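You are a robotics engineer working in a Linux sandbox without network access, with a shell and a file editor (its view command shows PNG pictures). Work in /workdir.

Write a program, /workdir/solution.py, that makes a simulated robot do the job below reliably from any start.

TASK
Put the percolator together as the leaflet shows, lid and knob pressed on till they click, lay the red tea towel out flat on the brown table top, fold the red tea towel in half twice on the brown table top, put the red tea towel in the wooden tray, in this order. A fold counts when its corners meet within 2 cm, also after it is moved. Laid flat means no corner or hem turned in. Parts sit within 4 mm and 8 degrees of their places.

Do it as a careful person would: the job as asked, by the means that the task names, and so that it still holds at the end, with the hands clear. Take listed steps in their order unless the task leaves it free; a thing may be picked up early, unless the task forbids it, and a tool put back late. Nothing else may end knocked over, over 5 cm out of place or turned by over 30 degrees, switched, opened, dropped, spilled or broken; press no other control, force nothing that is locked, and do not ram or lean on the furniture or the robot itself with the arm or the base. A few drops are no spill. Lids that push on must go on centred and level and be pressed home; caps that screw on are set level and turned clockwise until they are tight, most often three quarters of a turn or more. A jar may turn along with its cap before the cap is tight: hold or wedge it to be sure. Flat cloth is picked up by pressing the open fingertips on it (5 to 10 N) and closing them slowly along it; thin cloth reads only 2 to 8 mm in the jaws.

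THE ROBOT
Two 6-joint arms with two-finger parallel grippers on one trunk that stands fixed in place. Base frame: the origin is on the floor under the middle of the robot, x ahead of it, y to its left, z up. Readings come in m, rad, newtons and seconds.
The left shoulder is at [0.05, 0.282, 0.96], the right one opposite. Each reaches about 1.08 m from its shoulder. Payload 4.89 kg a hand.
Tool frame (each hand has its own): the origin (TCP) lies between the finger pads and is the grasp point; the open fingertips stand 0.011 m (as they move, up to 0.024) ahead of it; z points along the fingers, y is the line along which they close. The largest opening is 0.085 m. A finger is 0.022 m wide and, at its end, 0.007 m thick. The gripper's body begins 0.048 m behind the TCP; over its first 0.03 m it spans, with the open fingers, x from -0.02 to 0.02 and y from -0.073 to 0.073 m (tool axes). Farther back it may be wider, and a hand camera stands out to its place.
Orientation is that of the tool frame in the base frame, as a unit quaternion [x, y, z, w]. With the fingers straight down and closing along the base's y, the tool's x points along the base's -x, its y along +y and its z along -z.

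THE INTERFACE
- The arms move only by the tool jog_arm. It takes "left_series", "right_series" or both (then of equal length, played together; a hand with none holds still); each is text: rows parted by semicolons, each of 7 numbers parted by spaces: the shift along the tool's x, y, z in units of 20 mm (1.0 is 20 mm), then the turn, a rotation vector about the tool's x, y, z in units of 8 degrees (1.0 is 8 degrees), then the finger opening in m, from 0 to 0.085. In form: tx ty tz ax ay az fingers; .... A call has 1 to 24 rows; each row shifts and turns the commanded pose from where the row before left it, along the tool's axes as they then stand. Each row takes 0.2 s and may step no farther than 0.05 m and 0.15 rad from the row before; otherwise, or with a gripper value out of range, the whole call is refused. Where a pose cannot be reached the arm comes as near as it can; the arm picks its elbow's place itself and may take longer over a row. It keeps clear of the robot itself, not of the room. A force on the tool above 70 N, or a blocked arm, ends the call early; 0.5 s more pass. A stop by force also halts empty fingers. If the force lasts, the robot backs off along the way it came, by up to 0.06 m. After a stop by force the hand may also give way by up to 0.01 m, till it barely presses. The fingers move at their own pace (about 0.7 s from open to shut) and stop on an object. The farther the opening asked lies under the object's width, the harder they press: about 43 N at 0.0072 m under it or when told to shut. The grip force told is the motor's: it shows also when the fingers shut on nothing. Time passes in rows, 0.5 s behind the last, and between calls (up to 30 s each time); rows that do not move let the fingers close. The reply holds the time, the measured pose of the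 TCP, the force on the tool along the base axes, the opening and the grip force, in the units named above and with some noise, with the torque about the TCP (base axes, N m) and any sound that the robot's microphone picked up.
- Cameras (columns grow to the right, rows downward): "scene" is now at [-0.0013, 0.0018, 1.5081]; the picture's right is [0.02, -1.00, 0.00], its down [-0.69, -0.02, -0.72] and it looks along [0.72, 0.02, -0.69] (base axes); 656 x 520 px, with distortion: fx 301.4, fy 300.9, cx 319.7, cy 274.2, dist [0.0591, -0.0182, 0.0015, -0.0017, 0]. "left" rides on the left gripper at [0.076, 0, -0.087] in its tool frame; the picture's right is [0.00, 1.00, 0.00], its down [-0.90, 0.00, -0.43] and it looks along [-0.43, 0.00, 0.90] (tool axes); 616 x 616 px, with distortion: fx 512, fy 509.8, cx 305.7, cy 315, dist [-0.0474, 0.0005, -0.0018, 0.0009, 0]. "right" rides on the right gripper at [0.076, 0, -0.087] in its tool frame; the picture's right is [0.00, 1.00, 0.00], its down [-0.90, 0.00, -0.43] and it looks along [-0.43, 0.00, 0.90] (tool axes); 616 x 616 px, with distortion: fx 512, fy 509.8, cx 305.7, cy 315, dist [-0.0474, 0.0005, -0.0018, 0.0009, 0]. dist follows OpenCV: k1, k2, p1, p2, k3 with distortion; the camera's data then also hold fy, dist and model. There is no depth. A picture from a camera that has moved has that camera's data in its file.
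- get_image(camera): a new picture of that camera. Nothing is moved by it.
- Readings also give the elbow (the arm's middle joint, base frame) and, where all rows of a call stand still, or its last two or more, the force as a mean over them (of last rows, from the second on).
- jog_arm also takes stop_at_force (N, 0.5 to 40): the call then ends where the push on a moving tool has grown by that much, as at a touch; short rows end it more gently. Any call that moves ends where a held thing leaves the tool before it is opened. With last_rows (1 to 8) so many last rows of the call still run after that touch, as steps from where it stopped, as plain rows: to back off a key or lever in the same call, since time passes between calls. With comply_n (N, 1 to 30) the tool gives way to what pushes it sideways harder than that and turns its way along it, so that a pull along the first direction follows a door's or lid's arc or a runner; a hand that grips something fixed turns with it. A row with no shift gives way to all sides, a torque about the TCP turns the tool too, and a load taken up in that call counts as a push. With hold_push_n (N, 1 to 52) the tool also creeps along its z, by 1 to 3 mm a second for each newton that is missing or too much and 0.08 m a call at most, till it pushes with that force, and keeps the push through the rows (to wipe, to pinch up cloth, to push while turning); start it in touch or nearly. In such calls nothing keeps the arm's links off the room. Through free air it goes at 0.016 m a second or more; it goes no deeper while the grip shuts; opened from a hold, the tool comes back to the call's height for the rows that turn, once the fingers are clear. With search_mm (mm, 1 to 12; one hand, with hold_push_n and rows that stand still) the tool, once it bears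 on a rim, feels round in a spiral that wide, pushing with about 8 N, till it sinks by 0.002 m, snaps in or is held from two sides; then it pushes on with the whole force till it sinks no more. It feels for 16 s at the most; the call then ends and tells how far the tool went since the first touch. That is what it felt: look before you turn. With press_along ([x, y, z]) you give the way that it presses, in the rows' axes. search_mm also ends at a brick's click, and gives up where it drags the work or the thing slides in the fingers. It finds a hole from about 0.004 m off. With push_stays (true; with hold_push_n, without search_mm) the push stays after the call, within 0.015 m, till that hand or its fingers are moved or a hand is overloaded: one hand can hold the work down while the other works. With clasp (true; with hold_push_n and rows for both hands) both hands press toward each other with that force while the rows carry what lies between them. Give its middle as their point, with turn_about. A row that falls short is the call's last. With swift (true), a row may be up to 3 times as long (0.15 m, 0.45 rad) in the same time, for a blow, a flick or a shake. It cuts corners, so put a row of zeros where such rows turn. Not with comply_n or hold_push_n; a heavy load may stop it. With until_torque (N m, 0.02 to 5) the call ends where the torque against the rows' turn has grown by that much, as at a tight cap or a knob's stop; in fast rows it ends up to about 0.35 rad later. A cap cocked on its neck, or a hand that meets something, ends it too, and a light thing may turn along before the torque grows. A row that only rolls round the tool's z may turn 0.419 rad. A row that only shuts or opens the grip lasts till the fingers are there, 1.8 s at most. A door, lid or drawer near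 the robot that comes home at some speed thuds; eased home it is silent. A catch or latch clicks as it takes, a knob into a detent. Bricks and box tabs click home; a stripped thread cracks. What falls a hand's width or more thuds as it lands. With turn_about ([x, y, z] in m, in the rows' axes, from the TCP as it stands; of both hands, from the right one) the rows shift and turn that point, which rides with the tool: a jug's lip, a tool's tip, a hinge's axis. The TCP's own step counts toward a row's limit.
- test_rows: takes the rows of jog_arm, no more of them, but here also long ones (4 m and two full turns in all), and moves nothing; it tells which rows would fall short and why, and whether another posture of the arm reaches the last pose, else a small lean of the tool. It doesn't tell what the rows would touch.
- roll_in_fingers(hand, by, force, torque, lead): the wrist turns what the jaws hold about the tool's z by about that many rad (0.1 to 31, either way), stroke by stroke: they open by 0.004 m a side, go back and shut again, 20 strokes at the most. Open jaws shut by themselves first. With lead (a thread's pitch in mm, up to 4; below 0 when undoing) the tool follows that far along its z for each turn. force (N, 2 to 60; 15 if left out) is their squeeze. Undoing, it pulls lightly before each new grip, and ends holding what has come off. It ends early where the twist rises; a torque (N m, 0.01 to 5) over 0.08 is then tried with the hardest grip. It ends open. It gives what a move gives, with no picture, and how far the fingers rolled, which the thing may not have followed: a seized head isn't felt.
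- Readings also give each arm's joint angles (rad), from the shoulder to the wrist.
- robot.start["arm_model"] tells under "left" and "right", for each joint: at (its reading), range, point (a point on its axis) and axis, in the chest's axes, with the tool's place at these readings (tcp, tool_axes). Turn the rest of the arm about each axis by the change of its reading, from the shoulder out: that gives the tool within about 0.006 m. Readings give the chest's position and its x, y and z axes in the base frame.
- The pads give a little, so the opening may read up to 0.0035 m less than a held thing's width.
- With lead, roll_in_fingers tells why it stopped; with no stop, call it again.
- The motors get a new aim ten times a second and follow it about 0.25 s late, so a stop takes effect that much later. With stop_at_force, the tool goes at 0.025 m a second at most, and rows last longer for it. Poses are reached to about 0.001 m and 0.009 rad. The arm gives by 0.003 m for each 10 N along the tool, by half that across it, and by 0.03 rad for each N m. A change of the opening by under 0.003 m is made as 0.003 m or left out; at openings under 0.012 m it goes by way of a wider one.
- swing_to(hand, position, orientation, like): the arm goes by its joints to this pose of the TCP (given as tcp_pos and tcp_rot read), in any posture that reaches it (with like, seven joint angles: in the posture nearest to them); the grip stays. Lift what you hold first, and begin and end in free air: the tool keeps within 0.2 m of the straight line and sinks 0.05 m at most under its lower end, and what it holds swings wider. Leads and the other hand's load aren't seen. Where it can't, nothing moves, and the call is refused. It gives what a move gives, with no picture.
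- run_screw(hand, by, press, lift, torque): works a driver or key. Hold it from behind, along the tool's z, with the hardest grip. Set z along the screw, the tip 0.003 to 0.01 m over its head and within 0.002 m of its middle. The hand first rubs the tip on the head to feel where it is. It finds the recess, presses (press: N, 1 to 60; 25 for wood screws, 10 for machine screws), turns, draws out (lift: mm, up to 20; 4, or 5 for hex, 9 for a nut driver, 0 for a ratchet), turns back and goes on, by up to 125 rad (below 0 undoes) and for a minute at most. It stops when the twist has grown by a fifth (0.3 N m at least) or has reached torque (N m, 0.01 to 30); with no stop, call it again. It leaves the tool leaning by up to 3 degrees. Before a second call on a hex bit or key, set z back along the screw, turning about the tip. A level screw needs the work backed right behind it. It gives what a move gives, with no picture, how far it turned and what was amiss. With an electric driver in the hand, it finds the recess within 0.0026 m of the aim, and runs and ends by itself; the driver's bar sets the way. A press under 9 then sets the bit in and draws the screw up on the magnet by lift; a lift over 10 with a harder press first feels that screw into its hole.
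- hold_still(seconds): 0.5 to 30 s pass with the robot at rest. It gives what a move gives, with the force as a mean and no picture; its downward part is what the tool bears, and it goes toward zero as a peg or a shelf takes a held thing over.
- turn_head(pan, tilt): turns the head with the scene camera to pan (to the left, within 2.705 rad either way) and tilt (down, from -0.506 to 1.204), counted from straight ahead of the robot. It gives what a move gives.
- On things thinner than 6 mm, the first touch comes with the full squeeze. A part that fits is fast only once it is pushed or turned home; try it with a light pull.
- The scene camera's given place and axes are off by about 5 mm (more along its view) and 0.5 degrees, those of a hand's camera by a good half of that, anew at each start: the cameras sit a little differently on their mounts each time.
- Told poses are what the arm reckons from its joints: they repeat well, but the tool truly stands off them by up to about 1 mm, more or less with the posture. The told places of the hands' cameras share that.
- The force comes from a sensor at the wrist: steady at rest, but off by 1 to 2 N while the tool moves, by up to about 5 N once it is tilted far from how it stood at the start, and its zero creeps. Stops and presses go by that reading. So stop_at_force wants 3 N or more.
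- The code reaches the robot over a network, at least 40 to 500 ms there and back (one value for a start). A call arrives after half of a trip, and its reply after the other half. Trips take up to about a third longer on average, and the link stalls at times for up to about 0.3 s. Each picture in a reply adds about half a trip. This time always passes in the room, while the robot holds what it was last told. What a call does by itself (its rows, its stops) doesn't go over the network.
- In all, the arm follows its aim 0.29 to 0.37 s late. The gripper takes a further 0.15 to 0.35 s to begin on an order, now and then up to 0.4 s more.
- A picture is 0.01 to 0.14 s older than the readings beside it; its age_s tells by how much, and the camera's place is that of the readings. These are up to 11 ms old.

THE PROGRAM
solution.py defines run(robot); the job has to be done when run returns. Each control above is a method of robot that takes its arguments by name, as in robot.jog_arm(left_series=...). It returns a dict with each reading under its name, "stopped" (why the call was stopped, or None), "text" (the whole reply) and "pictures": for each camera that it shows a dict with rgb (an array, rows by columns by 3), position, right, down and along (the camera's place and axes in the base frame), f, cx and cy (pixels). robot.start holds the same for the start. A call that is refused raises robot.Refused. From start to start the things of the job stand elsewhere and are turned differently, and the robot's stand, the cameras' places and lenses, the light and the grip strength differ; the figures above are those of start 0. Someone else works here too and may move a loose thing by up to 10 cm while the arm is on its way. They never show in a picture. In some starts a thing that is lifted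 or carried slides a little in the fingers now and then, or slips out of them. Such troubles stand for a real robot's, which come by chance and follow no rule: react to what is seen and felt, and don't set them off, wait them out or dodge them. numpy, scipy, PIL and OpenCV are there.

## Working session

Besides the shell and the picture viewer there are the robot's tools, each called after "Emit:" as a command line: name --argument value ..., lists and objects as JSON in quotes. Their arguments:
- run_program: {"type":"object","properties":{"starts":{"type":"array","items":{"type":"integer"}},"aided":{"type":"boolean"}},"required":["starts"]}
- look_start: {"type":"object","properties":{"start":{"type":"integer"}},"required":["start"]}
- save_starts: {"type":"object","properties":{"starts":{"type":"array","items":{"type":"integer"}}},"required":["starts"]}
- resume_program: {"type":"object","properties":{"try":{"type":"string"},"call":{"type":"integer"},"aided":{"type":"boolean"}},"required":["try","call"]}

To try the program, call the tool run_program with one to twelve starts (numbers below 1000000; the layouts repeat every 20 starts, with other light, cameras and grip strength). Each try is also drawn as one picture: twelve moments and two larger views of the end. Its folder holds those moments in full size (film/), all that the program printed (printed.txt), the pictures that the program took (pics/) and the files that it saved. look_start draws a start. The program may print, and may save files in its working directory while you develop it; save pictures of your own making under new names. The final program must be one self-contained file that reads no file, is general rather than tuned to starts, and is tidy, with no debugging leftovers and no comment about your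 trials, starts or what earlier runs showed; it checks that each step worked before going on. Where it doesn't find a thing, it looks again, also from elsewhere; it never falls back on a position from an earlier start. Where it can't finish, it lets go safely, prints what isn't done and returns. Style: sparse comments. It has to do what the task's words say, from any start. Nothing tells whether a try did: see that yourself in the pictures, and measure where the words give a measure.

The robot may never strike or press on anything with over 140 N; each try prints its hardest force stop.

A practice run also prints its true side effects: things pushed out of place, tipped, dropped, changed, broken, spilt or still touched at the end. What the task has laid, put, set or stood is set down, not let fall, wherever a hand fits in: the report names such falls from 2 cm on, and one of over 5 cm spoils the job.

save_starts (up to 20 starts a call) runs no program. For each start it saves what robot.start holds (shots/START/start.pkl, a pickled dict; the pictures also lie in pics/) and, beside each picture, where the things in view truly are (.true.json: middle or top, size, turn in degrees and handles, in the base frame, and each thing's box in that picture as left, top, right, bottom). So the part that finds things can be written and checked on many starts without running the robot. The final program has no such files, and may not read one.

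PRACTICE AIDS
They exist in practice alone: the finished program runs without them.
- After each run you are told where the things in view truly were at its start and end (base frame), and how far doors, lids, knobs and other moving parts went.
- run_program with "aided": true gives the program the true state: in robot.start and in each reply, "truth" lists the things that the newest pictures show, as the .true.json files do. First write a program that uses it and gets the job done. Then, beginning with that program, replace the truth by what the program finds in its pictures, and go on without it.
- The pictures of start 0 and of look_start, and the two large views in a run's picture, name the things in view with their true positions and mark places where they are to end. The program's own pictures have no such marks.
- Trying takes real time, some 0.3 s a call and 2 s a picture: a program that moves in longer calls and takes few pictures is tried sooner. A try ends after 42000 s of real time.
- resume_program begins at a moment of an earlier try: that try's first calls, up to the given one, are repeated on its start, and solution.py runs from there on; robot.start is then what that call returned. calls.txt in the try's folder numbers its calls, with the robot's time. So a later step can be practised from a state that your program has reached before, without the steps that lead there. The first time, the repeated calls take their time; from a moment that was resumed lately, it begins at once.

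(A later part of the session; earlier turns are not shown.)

View /workdir/v/a.png

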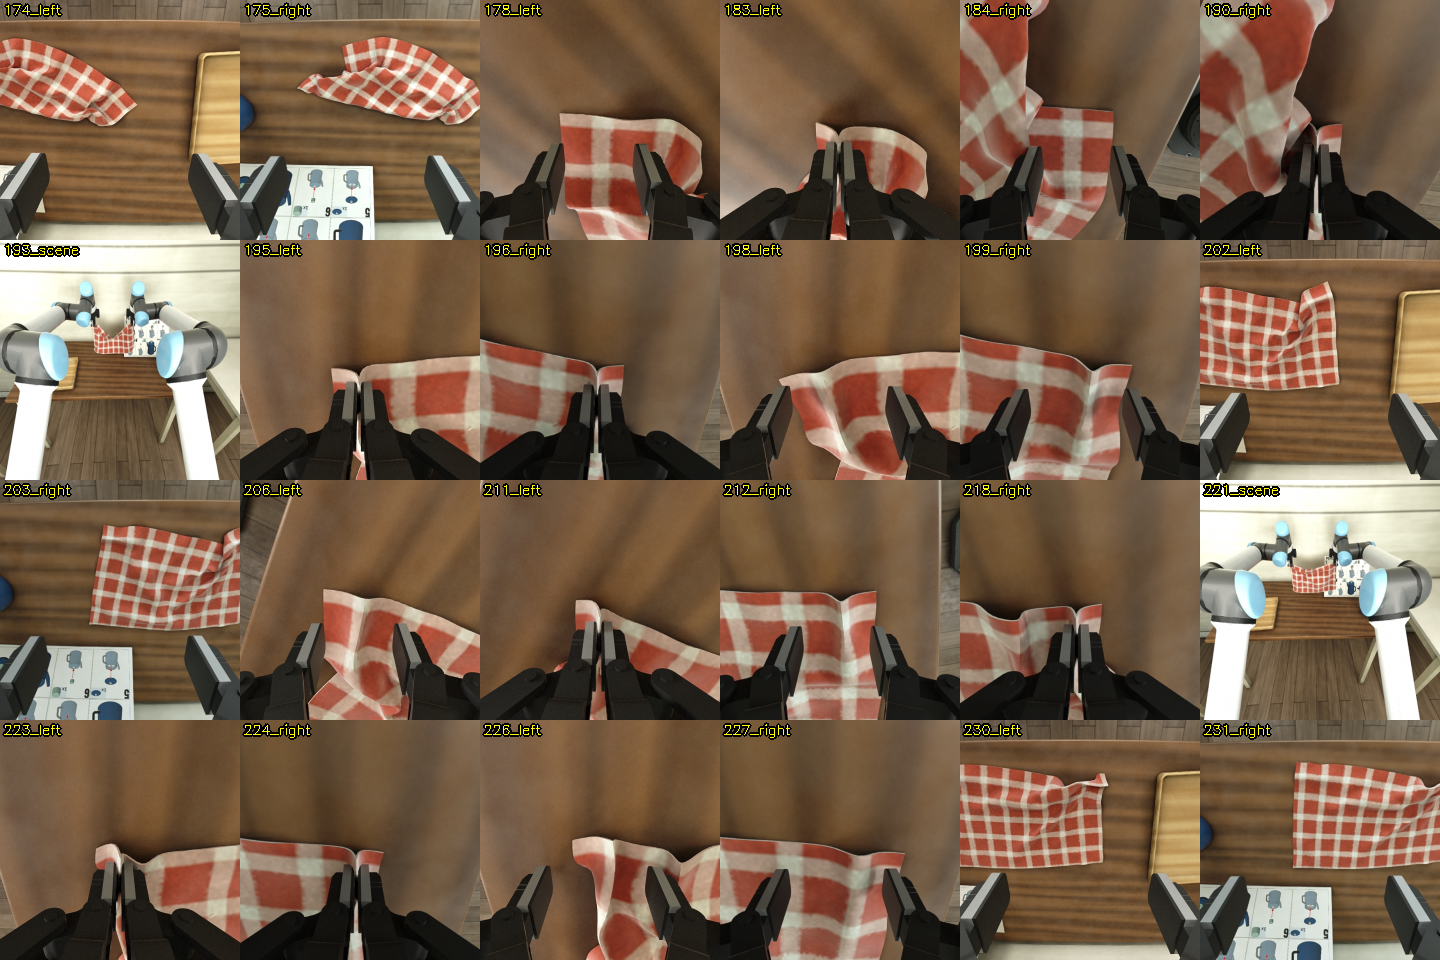

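```bash
cd /workdir && ls && ls src dev runs && wc -l src/*
```

```text
dev
last.sh
lg.sh
lib.py
mk.sh
mont.py
pics
pics.py
res.py
runs
shots
solution.py
src
start0
t1.py
t2.py
t3.py
t4.py
t5.py
t6.py
t7.py
t8.py
tp.py
truthlib.py
v
vis.py
dev:
base.py
cv.py
dbg.py
e1.py
e2.py
e3.py
e4.py
e5.py
e6.py
fit.py
kin.py
r1.py
r2.py
x1.py

runs:
002_start0
003_start18
004_start1
004_start12
004_start5
004_start9
005_start1
005_start12
005_start5
005_start9
006_start1
006_start11
006_start12
006_start19
006_start2
006_start8
007_start2
008_start2
008_start4
009_start21
009_start23
009_start25
009_start26
009_start27
009_start28
009_start30
009_start31
009_start33
009_start34
009_start35
009_start36
010_start43
010_start53
010_start55
010_start56
011_start55

src:
a_geo.py
b_eye.py
c_parts.py
d_rig.py
e_pot.py
f_cloth.py
g_towel.py
   95 src/a_geo.py
  131 src/b_eye.py
   94 src/c_parts.py
  124 src/d_rig.py
  290 src/e_pot.py
  150 src/f_cloth.py
  237 src/g_towel.py
 1121 total
```

```bash
cd /workdir && cat src/a_geo.py src/b_eye.py src/d_rig.py
```

```text
"""Puts the percolator together, then spreads the tea towel, folds it twice and lays it in the tray."""
from collections import namedtuple

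import cv2
import numpy as np
from scipy import ndimage as ndi
from scipy.spatial.transform import Rotation as Rot

TABLE = 0.74
X, Y, UP = np.eye(3)
DOWN = np.diag([-1.0, 1.0, -1.0])
OPEN = 0.085


class Trouble(Exception):
    pass


def norm(v):
    return np.linalg.norm(v, axis=-1)


def unit(v):
    v = np.asarray(v, float)
    return v / (norm(v)[..., None] + 1e-12)


def cross(a, b):
    return a[..., 0] * b[..., 1] - a[..., 1] * b[..., 0]


def left_of(v):
    return np.stack([-v[..., 1], v[..., 0]], -1)


def heading(v):
    return np.degrees(np.arctan2(v[1], v[0]))


def toward(degrees):
    a = np.radians(degrees)
    return np.stack([np.cos(a), np.sin(a)], -1)


def at(xy, height=0.0):
    return np.array([xy[0], xy[1], TABLE + height])


def turn(axis, degrees):
    return Rot.from_rotvec(np.radians(degrees) * unit(axis)).as_matrix()


def tool(yaw=0.0, lean=0.0, roll=0.0):
    """Fingers down, tipped by lean toward the heading yaw, and rolled about their own line."""
    return turn(UP, yaw) @ turn(Y, -lean) @ turn(UP, roll) @ DOWN


def tip_ahead(width):
    return np.sqrt(0.0575 ** 2 - (width / 2 - 0.0055) ** 2) - 0.033


def tip_drop(R, width):
    """How far the lowest point of the rounded fingertips lies under the TCP."""
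    return -R[2, 2] * (tip_ahead(width) - 0.004) + 0.004 + 0.007 * abs(R[2, 0]) + (width / 2 + 0.006) * abs(R[2, 1])


class Chain:
    """An arm's kinematics."""

    def __init__(self, model, chest):
        self.used = [i for i, a in enumerate(model["axis"]) if np.any(a)]
        self.zero, self.range, point, axis = (np.array(model[k], float)[self.used] for k in ("at", "range", "point", "axis"))
        self.point, self.axis = point + chest, unit(axis)
        self.tcp = np.array(model["tcp"]) + chest
        self.axes = Rot.from_matrix(np.array(model["tool_axes"]).T).as_matrix()

    def forward(self, q):
        R, t, points, axes = np.eye(3), np.zeros(3), [], []
        for T, p, a in zip(Rot.from_rotvec(self.axis * (q - self.zero)[:, None]).as_matrix(), self.point, self.axis):
            points.append(R @ p + t)
            axes.append(R @ a)
            t, R = t + R @ (p - T @ p), R @ T
        return R @ self.tcp + t, R @ self.axes, np.array(points), np.array(axes)

    def solve(self, pos, R, q):
        """Joint angles near q for the pose, or None where it is out of reach or close to a singular posture."""
        for _ in range(25):
            p0, R0, points, axes = self.forward(q)
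            miss = np.r_[pos - p0, 0.3 * Rot.from_matrix(R @ R0.T).as_rotvec()]
            J = np.vstack([np.cross(axes, p0 - points).T, 0.3 * axes.T])
            if norm(miss) < 5e-4:
                return q if abs(q[2]) > 0.3 and abs(np.sin(q[4])) > 0.3 else None
            step = np.linalg.solve(J.T @ J + 1e-4 * np.eye(len(q)), J.T @ miss)
            q = np.clip(q + step * min(1, 0.4 / np.abs(step).max()), self.range[:, 0] + 0.06, self.range[:, 1] - 0.06)
        return None


# Cameras

MOUNT_AT = np.array([0.0764, 0.0, -0.0868])
MOUNT = turn(Y, -25.48) @ turn(UP, 90)


def sample(image, uv):
    flat = uv.reshape(-1, 2).astype(np.float32)
    grid = np.pad(flat, ((0, -len(flat) % 512), (0, 0))).reshape(-1, 512, 2)
    out = cv2.remap(image, grid, None, cv2.INTER_LINEAR, borderMode=cv2.BORDER_REPLICATE)
    return out.reshape(-1, *image.shape[2:])[:len(flat)].reshape(*uv.shape[:-1], *image.shape[2:])


class View:
    def __init__(self, picture):
        self.rgb = np.ascontiguousarray(picture["rgb"])
        self.pos = np.array(picture["position"], float)
        self.R = Rot.from_matrix(np.array([picture[k] for k in ("right", "down", "along")], float).T).as_matrix()
        self.K = np.array([[picture["f"], 0, picture["cx"]], [0, picture.get("fy", picture["f"]), picture["cy"]], [0, 0, 1.0]])
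        self.dist = np.array(picture.get("dist", np.zeros(5)), float)
        self.tone = cv2.GaussianBlur(np.sqrt(self.rgb.astype(np.float32) + 4), (0, 0), 0.8)
        self.mask = np.pad(np.full(np.subtract(self.rgb.shape[:2], 6), 255, np.uint8), 3)

    def project(self, points):
        c = (np.asarray(points, float) - self.pos) @ self.R
        x, y = (np.clip(c[..., i] / np.maximum(c[..., 2], 1e-3), -1.7, 1.7) for i in (0, 1))
        k1, k2, p1, p2, k3 = self.dist
        r = x * x + y * y
        near = np.minimum(r, 2.5)
        gain = 1 + near * (k1 + near * (k2 + near * k3))
        u, v = x * gain + 2 * p1 * x * y + p2 * (r + 2 * x * x), y * gain + p1 * (r + 2 * y * y) + 2 * p2 * x * y
        return np.stack([self.K[0, 0] * u + self.K[0, 2], self.K[1, 1] * v + self.K[1, 2]], -1)

    def sees(self, uv):
        return sample(self.mask, uv) > 200

    def hide(self, points, margin=0):
        hull = cv2.convexHull(self.project(points).round().astype(np.int32))
        cv2.fillConvexPoly(self.mask, hull, 0)
        if margin:
            cv2.polylines(self.mask, [hull], True, 0, 2 * margin)

    def normals(self, points, tangents):
        uv = self.project(points)
        return uv, -left_of(unit(self.project(points + 1e-4 * tangents) - uv))

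    def steps(self, uv, normals, polarity, span=0.7):
        d = sample(self.tone, uv + normals * span) - sample(self.tone, uv - normals * span)
        return np.where(polarity == 0, np.sqrt((d * d).mean(-1)), np.maximum(0, polarity * d.mean(-1)))


def fit_edges(view, model, guess, spread, reaches=(5, 3, 1.5, 1.5)):
    """Moves a model's edges (points, tangents, polarities) onto the picture's; gives its parameters and the share found."""
    x, spread, share = np.array(guess, float), np.array(spread, float), 0.0
    for reach in reaches:
        points, tangents, polarity = model(x)
        uv, n = view.normals(points, tangents)
        off = np.arange(-reach - 0.5, reach + 0.51, 0.5)
        s = view.steps(uv[:, None] + off[:, None] * n[:, None], n[:, None], polarity[:, None])
        peak = (s[:, 1:-1] >= s[:, :-2]) & (s[:, 1:-1] > s[:, 2:])
        i, k = np.arange(len(s)), (peak * s[:, 1:-1] * np.exp(-0.5 * (off[1:-1] / reach) ** 2)).argmax(1) + 1
        before, top, after = s[i, k - 1], s[i, k], s[i, k + 1]
        seen = view.sees(uv)
        good = seen & peak[i, k - 1] & (top > 0.2)
        if good.sum() < 8:
            return x, 0.0
        aim = uv + (off[k] + 0.25 * good * (before - after) / np.minimum(before - 2 * top + after, -1e-6))[:, None] * n

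        def miss(y):
            return ((view.project(model(y)[0]) - aim) * n).sum(1)

        J = np.stack([(miss(x + e * 1e-3) - miss(x)) * 1e3 for e in np.diag(spread)], 1)
        for _ in range(6):
            r = miss(x)
            w = good * np.minimum(top, 0.8) / (1 + (r / (0.35 * reach)) ** 2) ** 2
            x = x - spread * np.linalg.solve(J.T @ (J * w[:, None]) + np.eye(len(x)), J.T @ (w * r) + (x - guess) / spread)
        share = (good & (np.abs(miss(x)) < 1.0)).sum() / max(seen.sum(), 0.4 * len(seen))
    return x, share


def pad_edges():
    """The edges of the open finger pads, in the tool frame."""
    face, joint, back, near, far, tip, heel, nose = 0.0425, 0.04397, 0.04909, 0.011, -0.01086, 0.01093, -0.0265, 0.00913
    lines = [((near, joint, -0.0245), (near, joint, 0.004), -1, 16), ((near, back, 0.004), (near, back, -0.0245), 0, 16),
             ((far, face, -0.0245), (far, face, 0.004), 1, 16), ((-0.005, face, tip), (0.005, face, tip), 1, 8),
             ((near, 0.048, heel), (near, 0.045, heel), -1, 8), ((0.01, 0.0435, nose), (0.01, 0.048, nose), 0, 8)]
    rows = [(*(p * [1, side, 1]), *(unit(np.subtract(b, a)) * [1, side, 1]), polarity * side)
            for side in (1, -1) for a, b, polarity, count in lines for p in np.linspace(a, b, count)]
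    return np.array(rows)[:, :3], np.array(rows)[:, 3:6], np.array(rows)[:, 6]


def camera_seat(picture):
    """Where the hand's camera truly sits on the tool, from where it sees the open pads; None if they don't show well."""
    view = View(picture)
    view.pos, view.R = MOUNT_AT, MOUNT
    points, tangents, polarity = pad_edges()
    grid = np.arange(-0.0108, 0.011, 0.0006)
    shifts = np.stack(np.meshgrid(grid, grid, grid[::2]), -1).reshape(-1, 3)
    _, n = view.normals(points, tangents)
    score = np.minimum(view.steps(view.project(points[::3] + shifts[:, None]), n[::3], polarity[::3], 2.0), 1.2).mean(1)
    x, share = fit_edges(view, lambda y: (Rot.from_rotvec(y[3:]).apply(points) + y[:3], tangents, polarity),
                         np.r_[shifts[score.argmax()], 0, -0.0032, 0], [0.01] * 3 + [0.005] * 3)
    back = turn(Y, -0.18) @ Rot.from_rotvec(-x[3:]).as_matrix()
    return (back @ (MOUNT_AT - x[:3]), back @ MOUNT) if share > 0.75 else None


def box(xs, ys, zs):
    return np.array([(x, y, z) for x in xs for y in ys for z in zs])


def hand_view(picture, seat, width):
    view = View(picture)
    view.tool_R = view.R @ MOUNT.T
    view.tool_pos = view.pos - view.tool_R @ MOUNT_AT
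    view.pos, view.R = view.tool_pos + view.tool_R @ seat[0], view.tool_R @ seat[1]
    y, tip = width / 2, tip_ahead(width)
    pad = box((-0.011, 0.011), (y, y + 0.0066), (tip - 0.002, tip - 0.038))
    link = np.vstack([box((-0.007, 0.007), (y + 0.006, y + 0.013), [tip - 0.007]),
                      box((-0.013, 0.013), (y + 0.002, y + 0.016), (tip - 0.036, tip - 0.07))])
    knuckle = np.vstack([box((-0.014, 0.014), (y + 0.01, y + 0.033), [tip - 0.045]), box((-0.014, 0.014), (y + 0.01, 0.07), [-0.058])])
    for side in (1, -1):
        for piece in (pad, link, knuckle):
            view.hide(view.tool_pos + (piece * [1, side, 1]) @ view.tool_R.T, 4)
    return view


def chroma(rgb, blur=1.0):
    x = np.log(cv2.GaussianBlur(rgb.astype(np.float32), (0, 0), blur) + 4)
    return x[..., 0] - x[..., 1], x[..., 1] - x[..., 2], x.mean(2)


# Moving the robot

class Rig:
    def __init__(self, robot):
        self.robot, self.reply, self.snaps = robot, robot.start, 0
        self.left, self.right = Hand(self, "left"), Hand(self, "right")

    def play(self, paths, **options):
        """Sends rows of (place, axes, opening) for one hand or both; True if nothing stopped them."""
        last = {hand: (hand.pos, hand.R) for hand in paths}
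        count = len(next(iter(paths.values())))
        size = int(np.ceil(count / np.ceil(count / 24)))
        for first in range(0, count, size):
            series = {}
            for hand, path in paths.items():
                rows = []
                for pos, R, hand.asked in path[first:first + size]:
                    pos0, R0 = last[hand]
                    spin = Rot.from_matrix(R0.T @ R).as_rotvec(degrees=True)
                    rows.append(" ".join("%.5f" % v for v in (*(R0.T @ (pos - pos0) / 0.02), *(spin / 8), hand.asked)))
                    last[hand] = pos, R
                series[hand.name + "_series"] = "; ".join(rows)
            self.reply = self.robot.jog_arm(**series, **options)
            self.snaps += "snap" in self.reply["text"]
            if self.reply["stopped"]:
                return False
        return True

    def glide(self, routes, speed=0.22, ease=0.4, **options):
        """Leads the hands together through their waypoints (place, axes, opening); what is None or left out stays."""
        knots = {}
        for hand, route in routes.items():
            knots[hand] = [(hand.pos, hand.R, hand.asked)]
            for stop in route:
                knots[hand].append(tuple(old if new is None else new for old, new in zip(knots[hand][-1], (*stop, None, None))))
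        legs = np.max([[max(norm(b[0] - a[0]) / speed, Rot.from_matrix(a[1].T @ b[1]).magnitude() / 0.68, 1e-3)
                        for a, b in zip(k, k[1:])] for k in knots.values()], 0)
        count = int(np.ceil((legs.sum() + ease) / 0.2))
        pace = np.minimum(1, np.minimum(np.arange(count) + 0.5, count - 0.5 - np.arange(count)) * 0.2 / max(ease, 1e-3))
        pace = pace if pace.sum() * 0.2 >= legs.sum() else np.ones(count)
        along = np.interp(np.cumsum(pace) / pace.sum() * legs.sum(), np.r_[0, np.cumsum(legs)], np.arange(len(legs) + 1))
        paths = {hand: [] for hand in routes}
        for hand, k in knots.items():
            for s in along:
                i = min(int(s), len(legs) - 1)
                (p0, R0, _), (p1, R1, width) = k[i], k[i + 1]
                spin = Rot.from_rotvec(Rot.from_matrix(R0.T @ R1).as_rotvec() * (s - i)).as_matrix()
                paths[hand].append((p0 + (p1 - p0) * (s - i), R0 @ spin, width))
        return self.play(paths, **options)

    def wait(self, seconds=0.5):
        self.reply = self.robot.hold_still(seconds=seconds)

    def scene(self):
        return View(self.robot.get_image(camera="scene")["pictures"]["scene"])


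class Hand:
    def __init__(self, rig, name):
        self.rig, self.name, self.asked = rig, name, OPEN
        self.side = 1 if name == "left" else -1
        self.chain = Chain(rig.reply["arm_model"][name], np.array(rig.reply["chest position"]))
        self.seat = camera_seat(rig.reply["pictures"][name])

    def reading(self, key):
        return np.array(self.rig.reply[self.name + "_" + key], float)

    pos = property(lambda self: self.reading("tcp_pos"))
    R = property(lambda self: Rot.from_quat(self.reading("tcp_rot")).as_matrix())
    width = property(lambda self: float(self.reading("width")))
    force = property(lambda self: self.reading("contact_force"))

    def look(self):
        picture = self.rig.robot.get_image(camera=self.name)["pictures"][self.name]
        if self.seat is None and self.width > OPEN - 0.001:
            self.seat = camera_seat(picture)
        return hand_view(picture, self.seat or (MOUNT_AT, MOUNT), self.width)

    def bearing(self, xy):
        return heading(np.asarray(xy[:2]) - self.chain.point[0, :2])

    def reaches(self, *poses):
        q = self.reading("joint angles")[self.chain.used]
        for pos, R in poses:
            q = self.chain.solve(pos, R, q)
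            if q is None:
                return False
        return True

    def leaning(self, pos, R):
        """The pose, with the fingers tipped away from the shoulder as far as the reach asks."""
        axis = np.r_[-left_of(toward(self.bearing(pos))), 0]
        tipped = [turn(axis, lean) @ R for lean in range(0, 50, 8)]
        return pos, next((T for T in tipped if self.reaches((pos, T))), tipped[-1])

    def move(self, *route, **options):
        return self.rig.glide({self: route}, **options)

    def shift(self, by, **options):
        return self.move((self.pos + by,), **options)

    def settle(self, pos, R):
        self.move((pos, R), speed=0.12)
        if norm(self.pos - pos) > 0.0012:
            self.move((pos, R), speed=0.12, ease=0.2)

    def feel(self, pos, speed=0.025, force=4):
        """Goes straight toward pos; True if it got there without a touch."""
        return self.move((pos,), speed=speed, ease=0, stop_at_force=force)

    def bear(self, force):
        """Rises or sinks a little, till the wrist reads this upward force; True if it does."""
        for _ in range(3):
            extra = self.force[2] - force
            if abs(extra) < 1.2:
                break
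            self.shift(UP * 0.00055 * extra, speed=0.03, ease=0.2)
        return abs(self.force[2] - force) < 1.5

    def grip(self, width):
        self.rig.play({self: [(self.pos, self.R, width)]})
        return self.width
```

```bash
cd /workdir && cat src/f_cloth.py src/g_towel.py
```

```text
# Seeing the towel and the tray

PLAN_AT, PLAN_SIZE = np.array([0.56, -0.55]), (660, 1350)
TRAY = 0.29, 0.22
Tip = namedtuple("Tip", "at edges angle score")
Sight = namedtuple("Sight", "mask whole centre tips")
Oblong = namedtuple("Oblong", "centre along length width")


def on_plan(pixels):
    return np.asarray(pixels, float)[..., ::-1] * 0.001 + PLAN_AT


def plan_of(view, height=0.0):
    """The picture as seen from straight above, a pixel to the millimetre, and where it shows anything."""
    rows, columns = np.mgrid[0:PLAN_SIZE[0]:5, 0:PLAN_SIZE[1]:5] + 2
    uv = view.project(np.dstack([on_plan(np.dstack([columns, rows])), np.full(rows.shape, TABLE + height)]))
    uv = cv2.resize(uv.astype(np.float32), PLAN_SIZE[::-1])
    return cv2.remap(view.rgb, uv, None, cv2.INTER_LINEAR), cv2.remap(view.mask, uv, None, cv2.INTER_NEAREST) > 0


def disk(radius):
    return cv2.getStructuringElement(cv2.MORPH_ELLIPSE, (2 * radius + 1, 2 * radius + 1))


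def opened(mask, radius):
    return cv2.morphologyEx(mask.astype(np.uint8), cv2.MORPH_OPEN, disk(radius))


def contour(mask):
    return max(cv2.findContours(mask.astype(np.uint8), cv2.RETR_EXTERNAL, cv2.CHAIN_APPROX_NONE)[0], key=cv2.contourArea)


def filled(mask):
    return cv2.drawContours(np.zeros(mask.shape, np.uint8), [contour(mask)], 0, 1, -1) > 0


def against_wood(rgb, seen):
    """Redness, yellowness and lightness over those of the table top, and where that shows."""
    layers = np.array(chroma(rgb))
    wood = seen & (layers[1] - 0.3 * layers[0] > np.percentile((layers[1] - 0.3 * layers[0])[seen], 50))
    for _ in range(3):
        red, yellow, light = layers - np.median(layers[:, wood][:, ::7], 1)[:, None, None]
        wood = seen & (np.abs(yellow - 0.3 * red) < 0.12) & (np.abs(red) < 0.17)
    return red, yellow, light, wood


def cloth_mask(rgb, seen):
    """The towel's red checks, and the pale stripes and hems beside them."""
    red, yellow, light, wood = against_wood(rgb, seen)
    hue = yellow - 0.3 * red
    checks = opened(seen & (red > 0.2) & (hue < -0.15) & (light > -0.6), 2)
    if checks.sum() < 600:
        return np.zeros_like(seen), red
    near = cv2.distanceTransform(1 - checks, cv2.DIST_L2, 3) < 28
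    weight = np.where(near, 0.05, 1).astype(np.float32) * wood

    def spread(image):
        return cv2.resize(cv2.GaussianBlur(cv2.resize(image, None, fx=0.125, fy=0.125, interpolation=cv2.INTER_AREA), (0, 0), 4), PLAN_SIZE[::-1])

    cut = 0.55 * np.median(hue[checks > 0]) + 0.45 * spread(hue * weight) / (spread(weight) + 1e-6)
    mask = opened(seen & near & (hue < cut) & (red > -0.62) & ((light > -0.25) | (red > -0.1)), 1)
    count, labels = cv2.connectedComponents(cv2.morphologyEx(mask, cv2.MORPH_CLOSE, disk(2)))
    votes = np.bincount(labels[checks > 0], minlength=count)[1:]
    return (filled(labels == votes.argmax() + 1) if count > 1 else np.zeros_like(seen)), red


def outline(mask):
    """Points a millimetre apart round the mask, in pixels."""
    c = ndi.gaussian_filter1d(contour(mask)[:, 0].astype(float), 1.2, axis=0, mode="wrap")
    c = np.vstack([c, c[:1]])
    t = np.r_[0, np.cumsum(norm(np.diff(c, axis=0)))]
    return np.stack([np.interp(np.arange(0, t[-1]), t, c[:, i]) for i in (0, 1)], 1)


def find_tips(mask, seen, redness):
    """The outline's sharp points, scored by how much they look like a corner of the weave."""
    c = outline(mask)
    before, after = unit(c - np.roll(c, 12, 0)), unit(np.roll(c, -12, 0) - c)
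    bend = np.degrees(np.arctan2(np.sign(cross(c, np.roll(c, -1, 0)).sum()) * cross(before, after), (before * after).sum(1)))
    slope = cv2.Sobel(redness, cv2.CV_32F, 1, 0, ksize=5) + 1j * cv2.Sobel(redness, cv2.CV_32F, 0, 1, ksize=5)
    inner = np.argwhere(cv2.erode(mask.astype(np.uint8), disk(4)))
    room = cv2.distanceTransform(seen.astype(np.uint8), cv2.DIST_L2, 3)
    tips = []
    for i in np.flatnonzero((bend > 40) & (bend == ndi.maximum_filter1d(bend, 21, mode="wrap"))):
        sides = [c[(i + way * np.arange(5, 30)) % len(c)] for way in (1, -1)]
        middles = [side.mean(0) for side in sides]
        fits = [np.linalg.svd(side - middle, full_matrices=False) for side, middle in zip(sides, middles)]
        edges = [vt[0] * np.sign(vt[0] @ (middle - c[i])) for (_, _, vt), middle in zip(fits, middles)]
        angle = np.degrees(np.arccos(np.clip(edges[0] @ edges[1], -1, 1)))
        if not 15 < angle < 140 or room[int(c[i, 1]), int(c[i, 0])] < 8:
            continue
        point = middles[0] + edges[0] * cross(middles[1] - middles[0], edges[1]) / cross(*edges)
        blunt, wavy = norm(point - c[i]), max(s[1] for _, s, _ in fits) / 5
        g = slope[tuple(inner[norm(inner - c[i, ::-1]) < 48].T)]
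        weave = (np.abs(g) ** 2 * np.exp(4j * np.angle(g))).sum() / ((np.abs(g) ** 2).sum() + 1e-9)
        square = min((weave * np.exp(-4j * np.arctan2(e[1], e[0]))).real for e in edges)
        score = square - abs(angle - 90) / 40 - max(0, wavy - 0.3) / 2 - max(0, blunt - 2.5) / 8
        tips.append(Tip(on_plan(point if blunt < 6 else c[i]), [e[::-1] for e in edges], angle, score))
    return sorted(tips, key=lambda tip: -tip.score)


def see_towel(views):
    """What these views together show of the towel, or None."""
    mask, seen, redness = np.ones(PLAN_SIZE, bool), np.zeros(PLAN_SIZE, bool), np.zeros(PLAN_SIZE, np.float32)
    for view in views:
        rgb, shown = plan_of(view)
        cloth, red = cloth_mask(rgb, shown)
        mask &= cloth | ~shown
        seen |= shown
        redness[shown] = red[shown]
    mask = opened(mask & seen, 1)
    if mask.sum() < 1000:
        return None
    mask = filled(mask)
    whole = not (cv2.dilate(mask.astype(np.uint8), disk(3)) & ~seen).any()
    return Sight(mask, whole, on_plan(np.argwhere(mask).mean(0)[::-1]), find_tips(mask, seen, redness))


def oblong(mask):
    a, b, c, _ = on_plan(cv2.boxPoints(cv2.minAreaRect(contour(mask))))
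    long, short = sorted((b - a, c - b), key=norm, reverse=True)
    return Oblong((a + c) / 2, unit(long), norm(long), norm(short))


def corners_of(shape, margin=0.0):
    along, across = shape.along * (shape.length / 2 + margin), left_of(shape.along) * (shape.width / 2 + margin)
    return shape.centre + np.array([along + across, along - across, -along - across, across - along])


def see_tray(view):
    """The place where a tray's outline best covers the pale wood in the picture, or None."""
    rgb, seen = plan_of(view, 0.02)
    red, yellow, light, _ = against_wood(rgb, seen)
    pale = np.clip((light - 0.2) * 8, -1, 1) * seen
    pale = cv2.resize(np.where((yellow - 0.3 * red > -0.14) & (red < 0.05), pale, np.minimum(pale, 0)).astype(np.float32),
                      None, fx=1 / 3, fy=1 / 3, interpolation=cv2.INTER_AREA)
    offsets = (np.dstack(np.mgrid[-70:71, -70:71])) * 0.003
    best, tray = 0.3, None
    for along in toward(np.arange(-90, 90, 3)):
        outside = np.maximum(np.abs(offsets @ along) - TRAY[0] / 2, np.abs(offsets @ left_of(along)) - TRAY[1] / 2)
        rim = np.where(np.abs(outside) < 0.025, -np.sign(outside), 0.2 * (outside < 0)).astype(np.float32)
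        score = cv2.filter2D(pale, -1, rim / np.abs(rim).sum(), borderType=cv2.BORDER_CONSTANT)
        _, top, _, pixel = cv2.minMaxLoc(score)
        if top > best:
            best, tray = top, Oblong(on_plan(np.array(pixel) * 3 + 1), along, *TRAY)
    log("tray", tray, best)
    return tray


# Spreading, folding and putting away the towel

FRONT = 0.61
LONG, SHORT = 0.35, 0.25
SPAN, INSET = 0.044, 0.006
# spot: where the jaws shut; sweep: how far they travel to it while they shut; R: the tool's axes
Pinch = namedtuple("Pinch", "spot sweep R span")


def flat3(xy):
    return np.r_[xy[:2], 0.0]


def facing(camera_side, lean=0.0):
    """Fingers down with the camera toward this side, leaning by lean away from it."""
    return tool(heading(-np.asarray(camera_side)), lean)


def on_tips(xy, R, height, width=0.0):
    """The TCP's place for the fingertips at this height over the table."""
    return at(xy, height + tip_drop(R, width))


class Towel:
    def __init__(self, rig, posts):
        self.rig, self.hands, self.posts = rig, (rig.left, rig.right), posts
        self.tray, self.centre = None, np.array([0.88, 0.1])

    def fly(self, goals, lift=0.1):
        """Takes the hands to their poses from above; a hand that has none gets out of the way."""
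        routes = {}
        for hand in self.hands:
            pos, R, width = goals.get(hand) or (at((0.6, 0.45 * hand.side), 0.36), tool(), OPEN)
            routes[hand] = [(at(hand.pos, max(hand.pos[2] - TABLE, lift)),), (at(pos, max(pos[2] - TABLE, 0.14)), R, width), (pos,)]
        return self.rig.glide(routes)

    def overlook(self, centre):
        x = np.clip(centre[0] - 0.075, 0.66, 0.72)
        R = tool(0, np.clip(np.degrees(np.arctan((centre[0] - 0.075 - x) / 0.47)), 0, 25))
        y = np.clip(centre[1], -0.15, 0.25)
        self.fly({hand: (*hand.leaning(at((x, y + 0.14 * hand.side), 0.38), R), OPEN) for hand in self.hands})
        return [hand.look() for hand in self.hands]

    def survey(self):
        for retry in (None, (0.78, 0.0), (0.95, 0.1), (0.85, 0.35), (0.8, -0.2)):
            sight = see_towel(self.overlook(self.centre if retry is None else retry))
            if sight and not sight.whole:
                sight = see_towel(self.overlook(sight.centre))
            if sight:
                self.centre = sight.centre
                log("sight", sight.whole, sight.centre, [(t.at.round(3).tolist(), round(t.angle), round(t.score, 2)) for t in sight.tips], TRUTH("red tea towel"))
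                return sight
        raise Trouble("the towel was not found")

    def find_tray(self):
        guess = self.tray or see_tray(self.rig.scene())
        for x, y in ([guess.centre] if guess else []) + [(0.87, 0.42), (0.87, 0.62), (0.87, 0.25)]:
            self.fly({self.rig.left: (at((min(x - 0.1, 0.76), y), 0.36), tool(0, 8), OPEN)})
            self.tray = see_tray(self.rig.left.look())
            if self.tray:
                return
        raise Trouble("the tray was not found")

    def lane(self, length):
        """The y to lay something so long about, between the tray and the percolator."""
        lo, hi = max(p[1] + p[2] for p in self.posts) + 0.1, corners_of(self.tray)[:, 1].min() - 0.035
        return min(max(0.0, lo + length / 2), hi - length / 2)

    def fits(self, hand, pinch):
        rim = np.vstack([np.linspace(a, b, 20) for a, b in zip(corners_of(self.tray), np.roll(corners_of(self.tray), 1, 0))])
        posts = self.posts + [(*p, 0.002, 0.03) for p in rim] + [(*pinch.spot, 5, -0.006)]
        low = [on_tips(xy, pinch.R, 0, pinch.span) for xy in (pinch.spot - pinch.sweep, pinch.spot)]
        return (pinch.spot[0] > FRONT + 0.012 and min(clearance(p, pinch.R, pinch.span, posts) for p in low) > 0.003
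                and hand.reaches((low[0] + UP * 0.12, pinch.R), (low[0], pinch.R), (low[1], pinch.R)))

    def aim(self, hand, spot, sweep, sides, span=SPAN, leans=(0, 10, -10, 20, -20, 30, -30)):
        """A pinch there that the hand can make, with its camera toward one of these sides."""
        options = (Pinch(spot, sweep, facing(side, lean), span) for side in sides for lean in leans)
        return next((pinch for pinch in options if self.fits(hand, pinch)), None)

    def at_tip(self, hand, tip):
        axis = unit(tip.edges[0] + tip.edges[1])
        return self.aim(hand, tip.at + 0.036 * axis, np.zeros(2), (-axis, axis))

    def at_hem(self, hand, tip, other, body):
        """A pinch across the hem that runs from this corner to the other."""
        along = unit(other - tip.at)
        hem = max(tip.edges, key=lambda edge: edge @ along)
        inward = left_of(hem) * np.sign(left_of(hem) @ (tip.edges[0] + tip.edges[1]))
        return self.aim(hand, tip.at + 0.02 * hem + (INSET + SPAN) * inward, SPAN / 2 * inward, (-hem, hem))

    def pinch(self, pinches):
        """Pinches the cloth up with one hand after the other; gives the hands that hold it."""
        self.fly({hand: (on_tips(p.spot - p.sweep, p.R, 0.03, p.span), p.R, p.span) for hand, p in pinches.items()})
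        for hand, p in pinches.items():
            hand.look()
            hand.settle(on_tips(p.spot - p.sweep, p.R, 0.012, p.span), p.R)
            hand.feel(hand.pos - UP * 0.02, 0.015)
            start = hand.pos
            log("touch", hand.name, start, hand.force)
            shares = np.r_[0, 0, np.linspace(0, 1, int(p.span / 0.005) + 1)[1:], 1, 1]
            self.rig.play({hand: [(start + flat3(p.sweep) * max(0, s - 0.2 * (s < 1)), p.R, p.span * (1 - s)) for s in shares]},
                          hold_push_n=7, press_along=list(-p.R[2]))
            log("pinch", hand.name, hand.pos, hand.force, hand.width)
            hand.move((hand.pos + UP * 0.009, None, 0), speed=0.05, ease=0.2)
            hand.look()
            log("lifted", hand.pos, hand.width, TRUTH("red tea towel"))
        return self.holding(pinches)

    def holding(self, hands):
        return [hand for hand in hands if hand.asked == 0 and hand.width > 0.0006]

    def let_go(self, hands):
        for hand in hands:
            hand.look()
        log("down", [h.pos for h in hands], TRUTH("red tea towel"))
        self.rig.play({hand: [(hand.pos, hand.R, width) for width in (0.015, 0.03, 0.045, 0.06, 0.06)] for hand in hands})
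        for hand in hands:
            hand.look()
        self.rig.glide({hand: [(hand.pos - 0.05 * hand.R[:, 2],)] for hand in hands}, speed=0.1)
        self.centre = np.array([0.77, self.lane(0.4)])

    def trail(self, hand, ahead=1):
        """Hangs the towel from one hand and draws it down along the table, so that the farthest corner trails."""
        start = min(0.19, corners_of(self.tray)[:, 1].min() - 0.05)
        R = facing((0, -ahead))
        rise, top, low, end = (hand.leaning(at(xy, height), R) for xy, height in (
            ((0.8, (hand.pos[1] + start) / 2), 0.32), ((0.74, start), 0.47), ((0.74, start - 0.39), 0.07), ((0.74, start - 0.45), 0.03)))
        if hand.move((hand.pos + UP * 0.05,), rise, top):
            self.rig.wait()
            self.rig.scene()
            log("hung", hand.pos, hand.width, TRUTH("red tea towel"))
            hand.move((top[0] - Y * 0.04 - UP * 0.055,), low, (on_tips(end[0], end[1], 0.003, 0.045), end[1]), speed=0.15)
        self.let_go([hand])

    def lay(self, gap, drop, way):
        """Hangs the towel between both hands and lays it down toward the robot (way -1) or away from it (way 1)."""
        middle = self.lane(gap + 0.05)
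        first, last = (0.94, 0.685) if way < 0 else (0.645, 0.88)
        routes, downs = {}, {}
        for hand in self.hands:
            y, camera = middle + hand.side * gap / 2, np.sign(hand.R[1, 0])
            def axes(lean):
                return tool(0, lean, -90 * camera)
            routes[hand] = [(hand.pos + UP * 0.04,), (at((0.78, y), drop + 0.11), axes(10)), (at((first, y), drop + 0.08), axes(32 * (way < 0)))]
            downs[hand] = [(at((first + way * 0.015, y), drop + 0.02),), (at((last - way * 0.05, y), 0.055), axes(20 * (way < 0))),
                           (on_tips((last, y), axes(0), 0.004), axes(0))]
        if self.rig.glide(routes, speed=0.18):
            self.rig.wait()
            self.rig.scene()
            log("hung", [(h.pos, h.width, h.force) for h in self.hands], TRUTH("red tea towel"))
        holding = self.holding(self.hands)
        if len(holding) == 2:
            self.rig.glide(downs, speed=0.12)
            self.let_go(self.hands)
        else:
            self.recover(holding)

    def recover(self, holding):
        if holding:
            hand = holding[0]
            other = self.hands[hand is self.rig.left]
            other.grip(0.045)
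            other.move((other.pos + UP * 0.06,), (at((0.6, 0.45 * other.side), 0.36), tool(), OPEN))
            self.trail(hand)

    def drag(self, sight):
        """Takes the heap where it lies thick and hangs it out."""
        depth = cv2.distanceTransform(sight.mask.astype(np.uint8), cv2.DIST_L2, 3)
        pixels = np.argwhere(depth > 0.6 * depth.max())[::40]
        for spot in on_plan(pixels[np.argsort(-pixels[:, 0])][:, ::-1]):
            for hand in self.hands[::-1]:
                p = self.aim(hand, spot, np.zeros(2), [-toward(hand.bearing(spot))], 0.06, (0, 10, 20))
                if p:
                    self.fly({hand: (on_tips(spot, p.R, 0.06, p.span), p.R, p.span)})
                    hand.feel(on_tips(spot, p.R, 0.004, p.span))
                    hand.grip(0)
                    log("heap", hand.pos, hand.width)
                    return self.trail(hand) if self.holding([hand]) else self.let_go([hand])
        raise Trouble("the towel is out of reach")

    def flat_corners(self, sight):
        """The corners in their order round the towel if it lies flat, else None."""
        shape = oblong(sight.mask)
        found = [min(sight.tips, key=lambda tip: norm(tip.at - corner), default=None) for corner in corners_of(shape)]
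        log("flat?", shape, sight.mask.sum() * 1e-6 / shape.length / shape.width)
        if shape.length > 0.34 and shape.width > 0.235 and sight.mask.sum() * 1e-6 > 0.93 * shape.length * shape.width and all(
                tip and norm(tip.at - corner) < 0.02 and abs(tip.angle - 90) < 15 for tip, corner in zip(found, corners_of(shape))):
            return found

    def pairs(self, sight):
        """Ways to take two corners, the most promising first: (pinches, gap, drop, way)."""
        options = []
        for a in sight.tips:
            for b in sight.tips:
                line = a.at - b.at
                if line[1] < 0.6 * norm(line) or not 0.3 < norm(line) < 0.47:
                    continue
                diagonal = norm(line) > 0.4
                options.append((a.score + b.score - 3 * diagonal + 0.5 * min(a.score, b.score), a, b, diagonal))
        for _, a, b, diagonal in sorted(options, key=lambda o: -o[0]):
            pinches = {}
            for hand, tip, other in ((self.rig.left, a, b), (self.rig.right, b, a)):
                pinches[hand] = self.at_tip(hand, tip) if diagonal or tip.angle < 65 else self.at_hem(hand, tip, other.at, sight.centre)
            if all(pinches.values()):
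                gap = norm(pinches[self.rig.left].spot - pinches[self.rig.right].spot)
                gap += max(0, (0.43 if diagonal else LONG) - norm(a.at - b.at))
                way = -1 if diagonal or cross(a.at - b.at, sight.centre - b.at) < 0 else 1
                log("pair", a.at, b.at, diagonal, gap, way)
                return pinches, gap, 0.2 if diagonal else 0.225, way

    def spread(self):
        for _ in range(5):
            sight = self.survey()
            corners = self.flat_corners(sight)
            if corners:
                return corners
            sight = sight._replace(tips=TRUE_TIPS(sight.tips))
            pair = self.pairs(sight)
            if pair:
                holding = self.pinch(pair[0])
                if len(holding) == 2:
                    self.lay(*pair[1:])
                else:
                    self.let_go(self.hands)
                continue
            options = ((hand, self.at_tip(hand, tip)) for tip in sight.tips for hand in self.hands[::-1])
            hand, pinch = next((o for o in options if o[1]), (None, None))
            if not pinch:
                self.drag(sight)
            elif self.pinch({hand: pinch}):
                self.trail(hand, np.sign(pinch.R[:2, 0] @ (pinch.spot - sight.centre)))
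            else:
                self.let_go([hand])
        raise Trouble("the towel does not lie flat")
```

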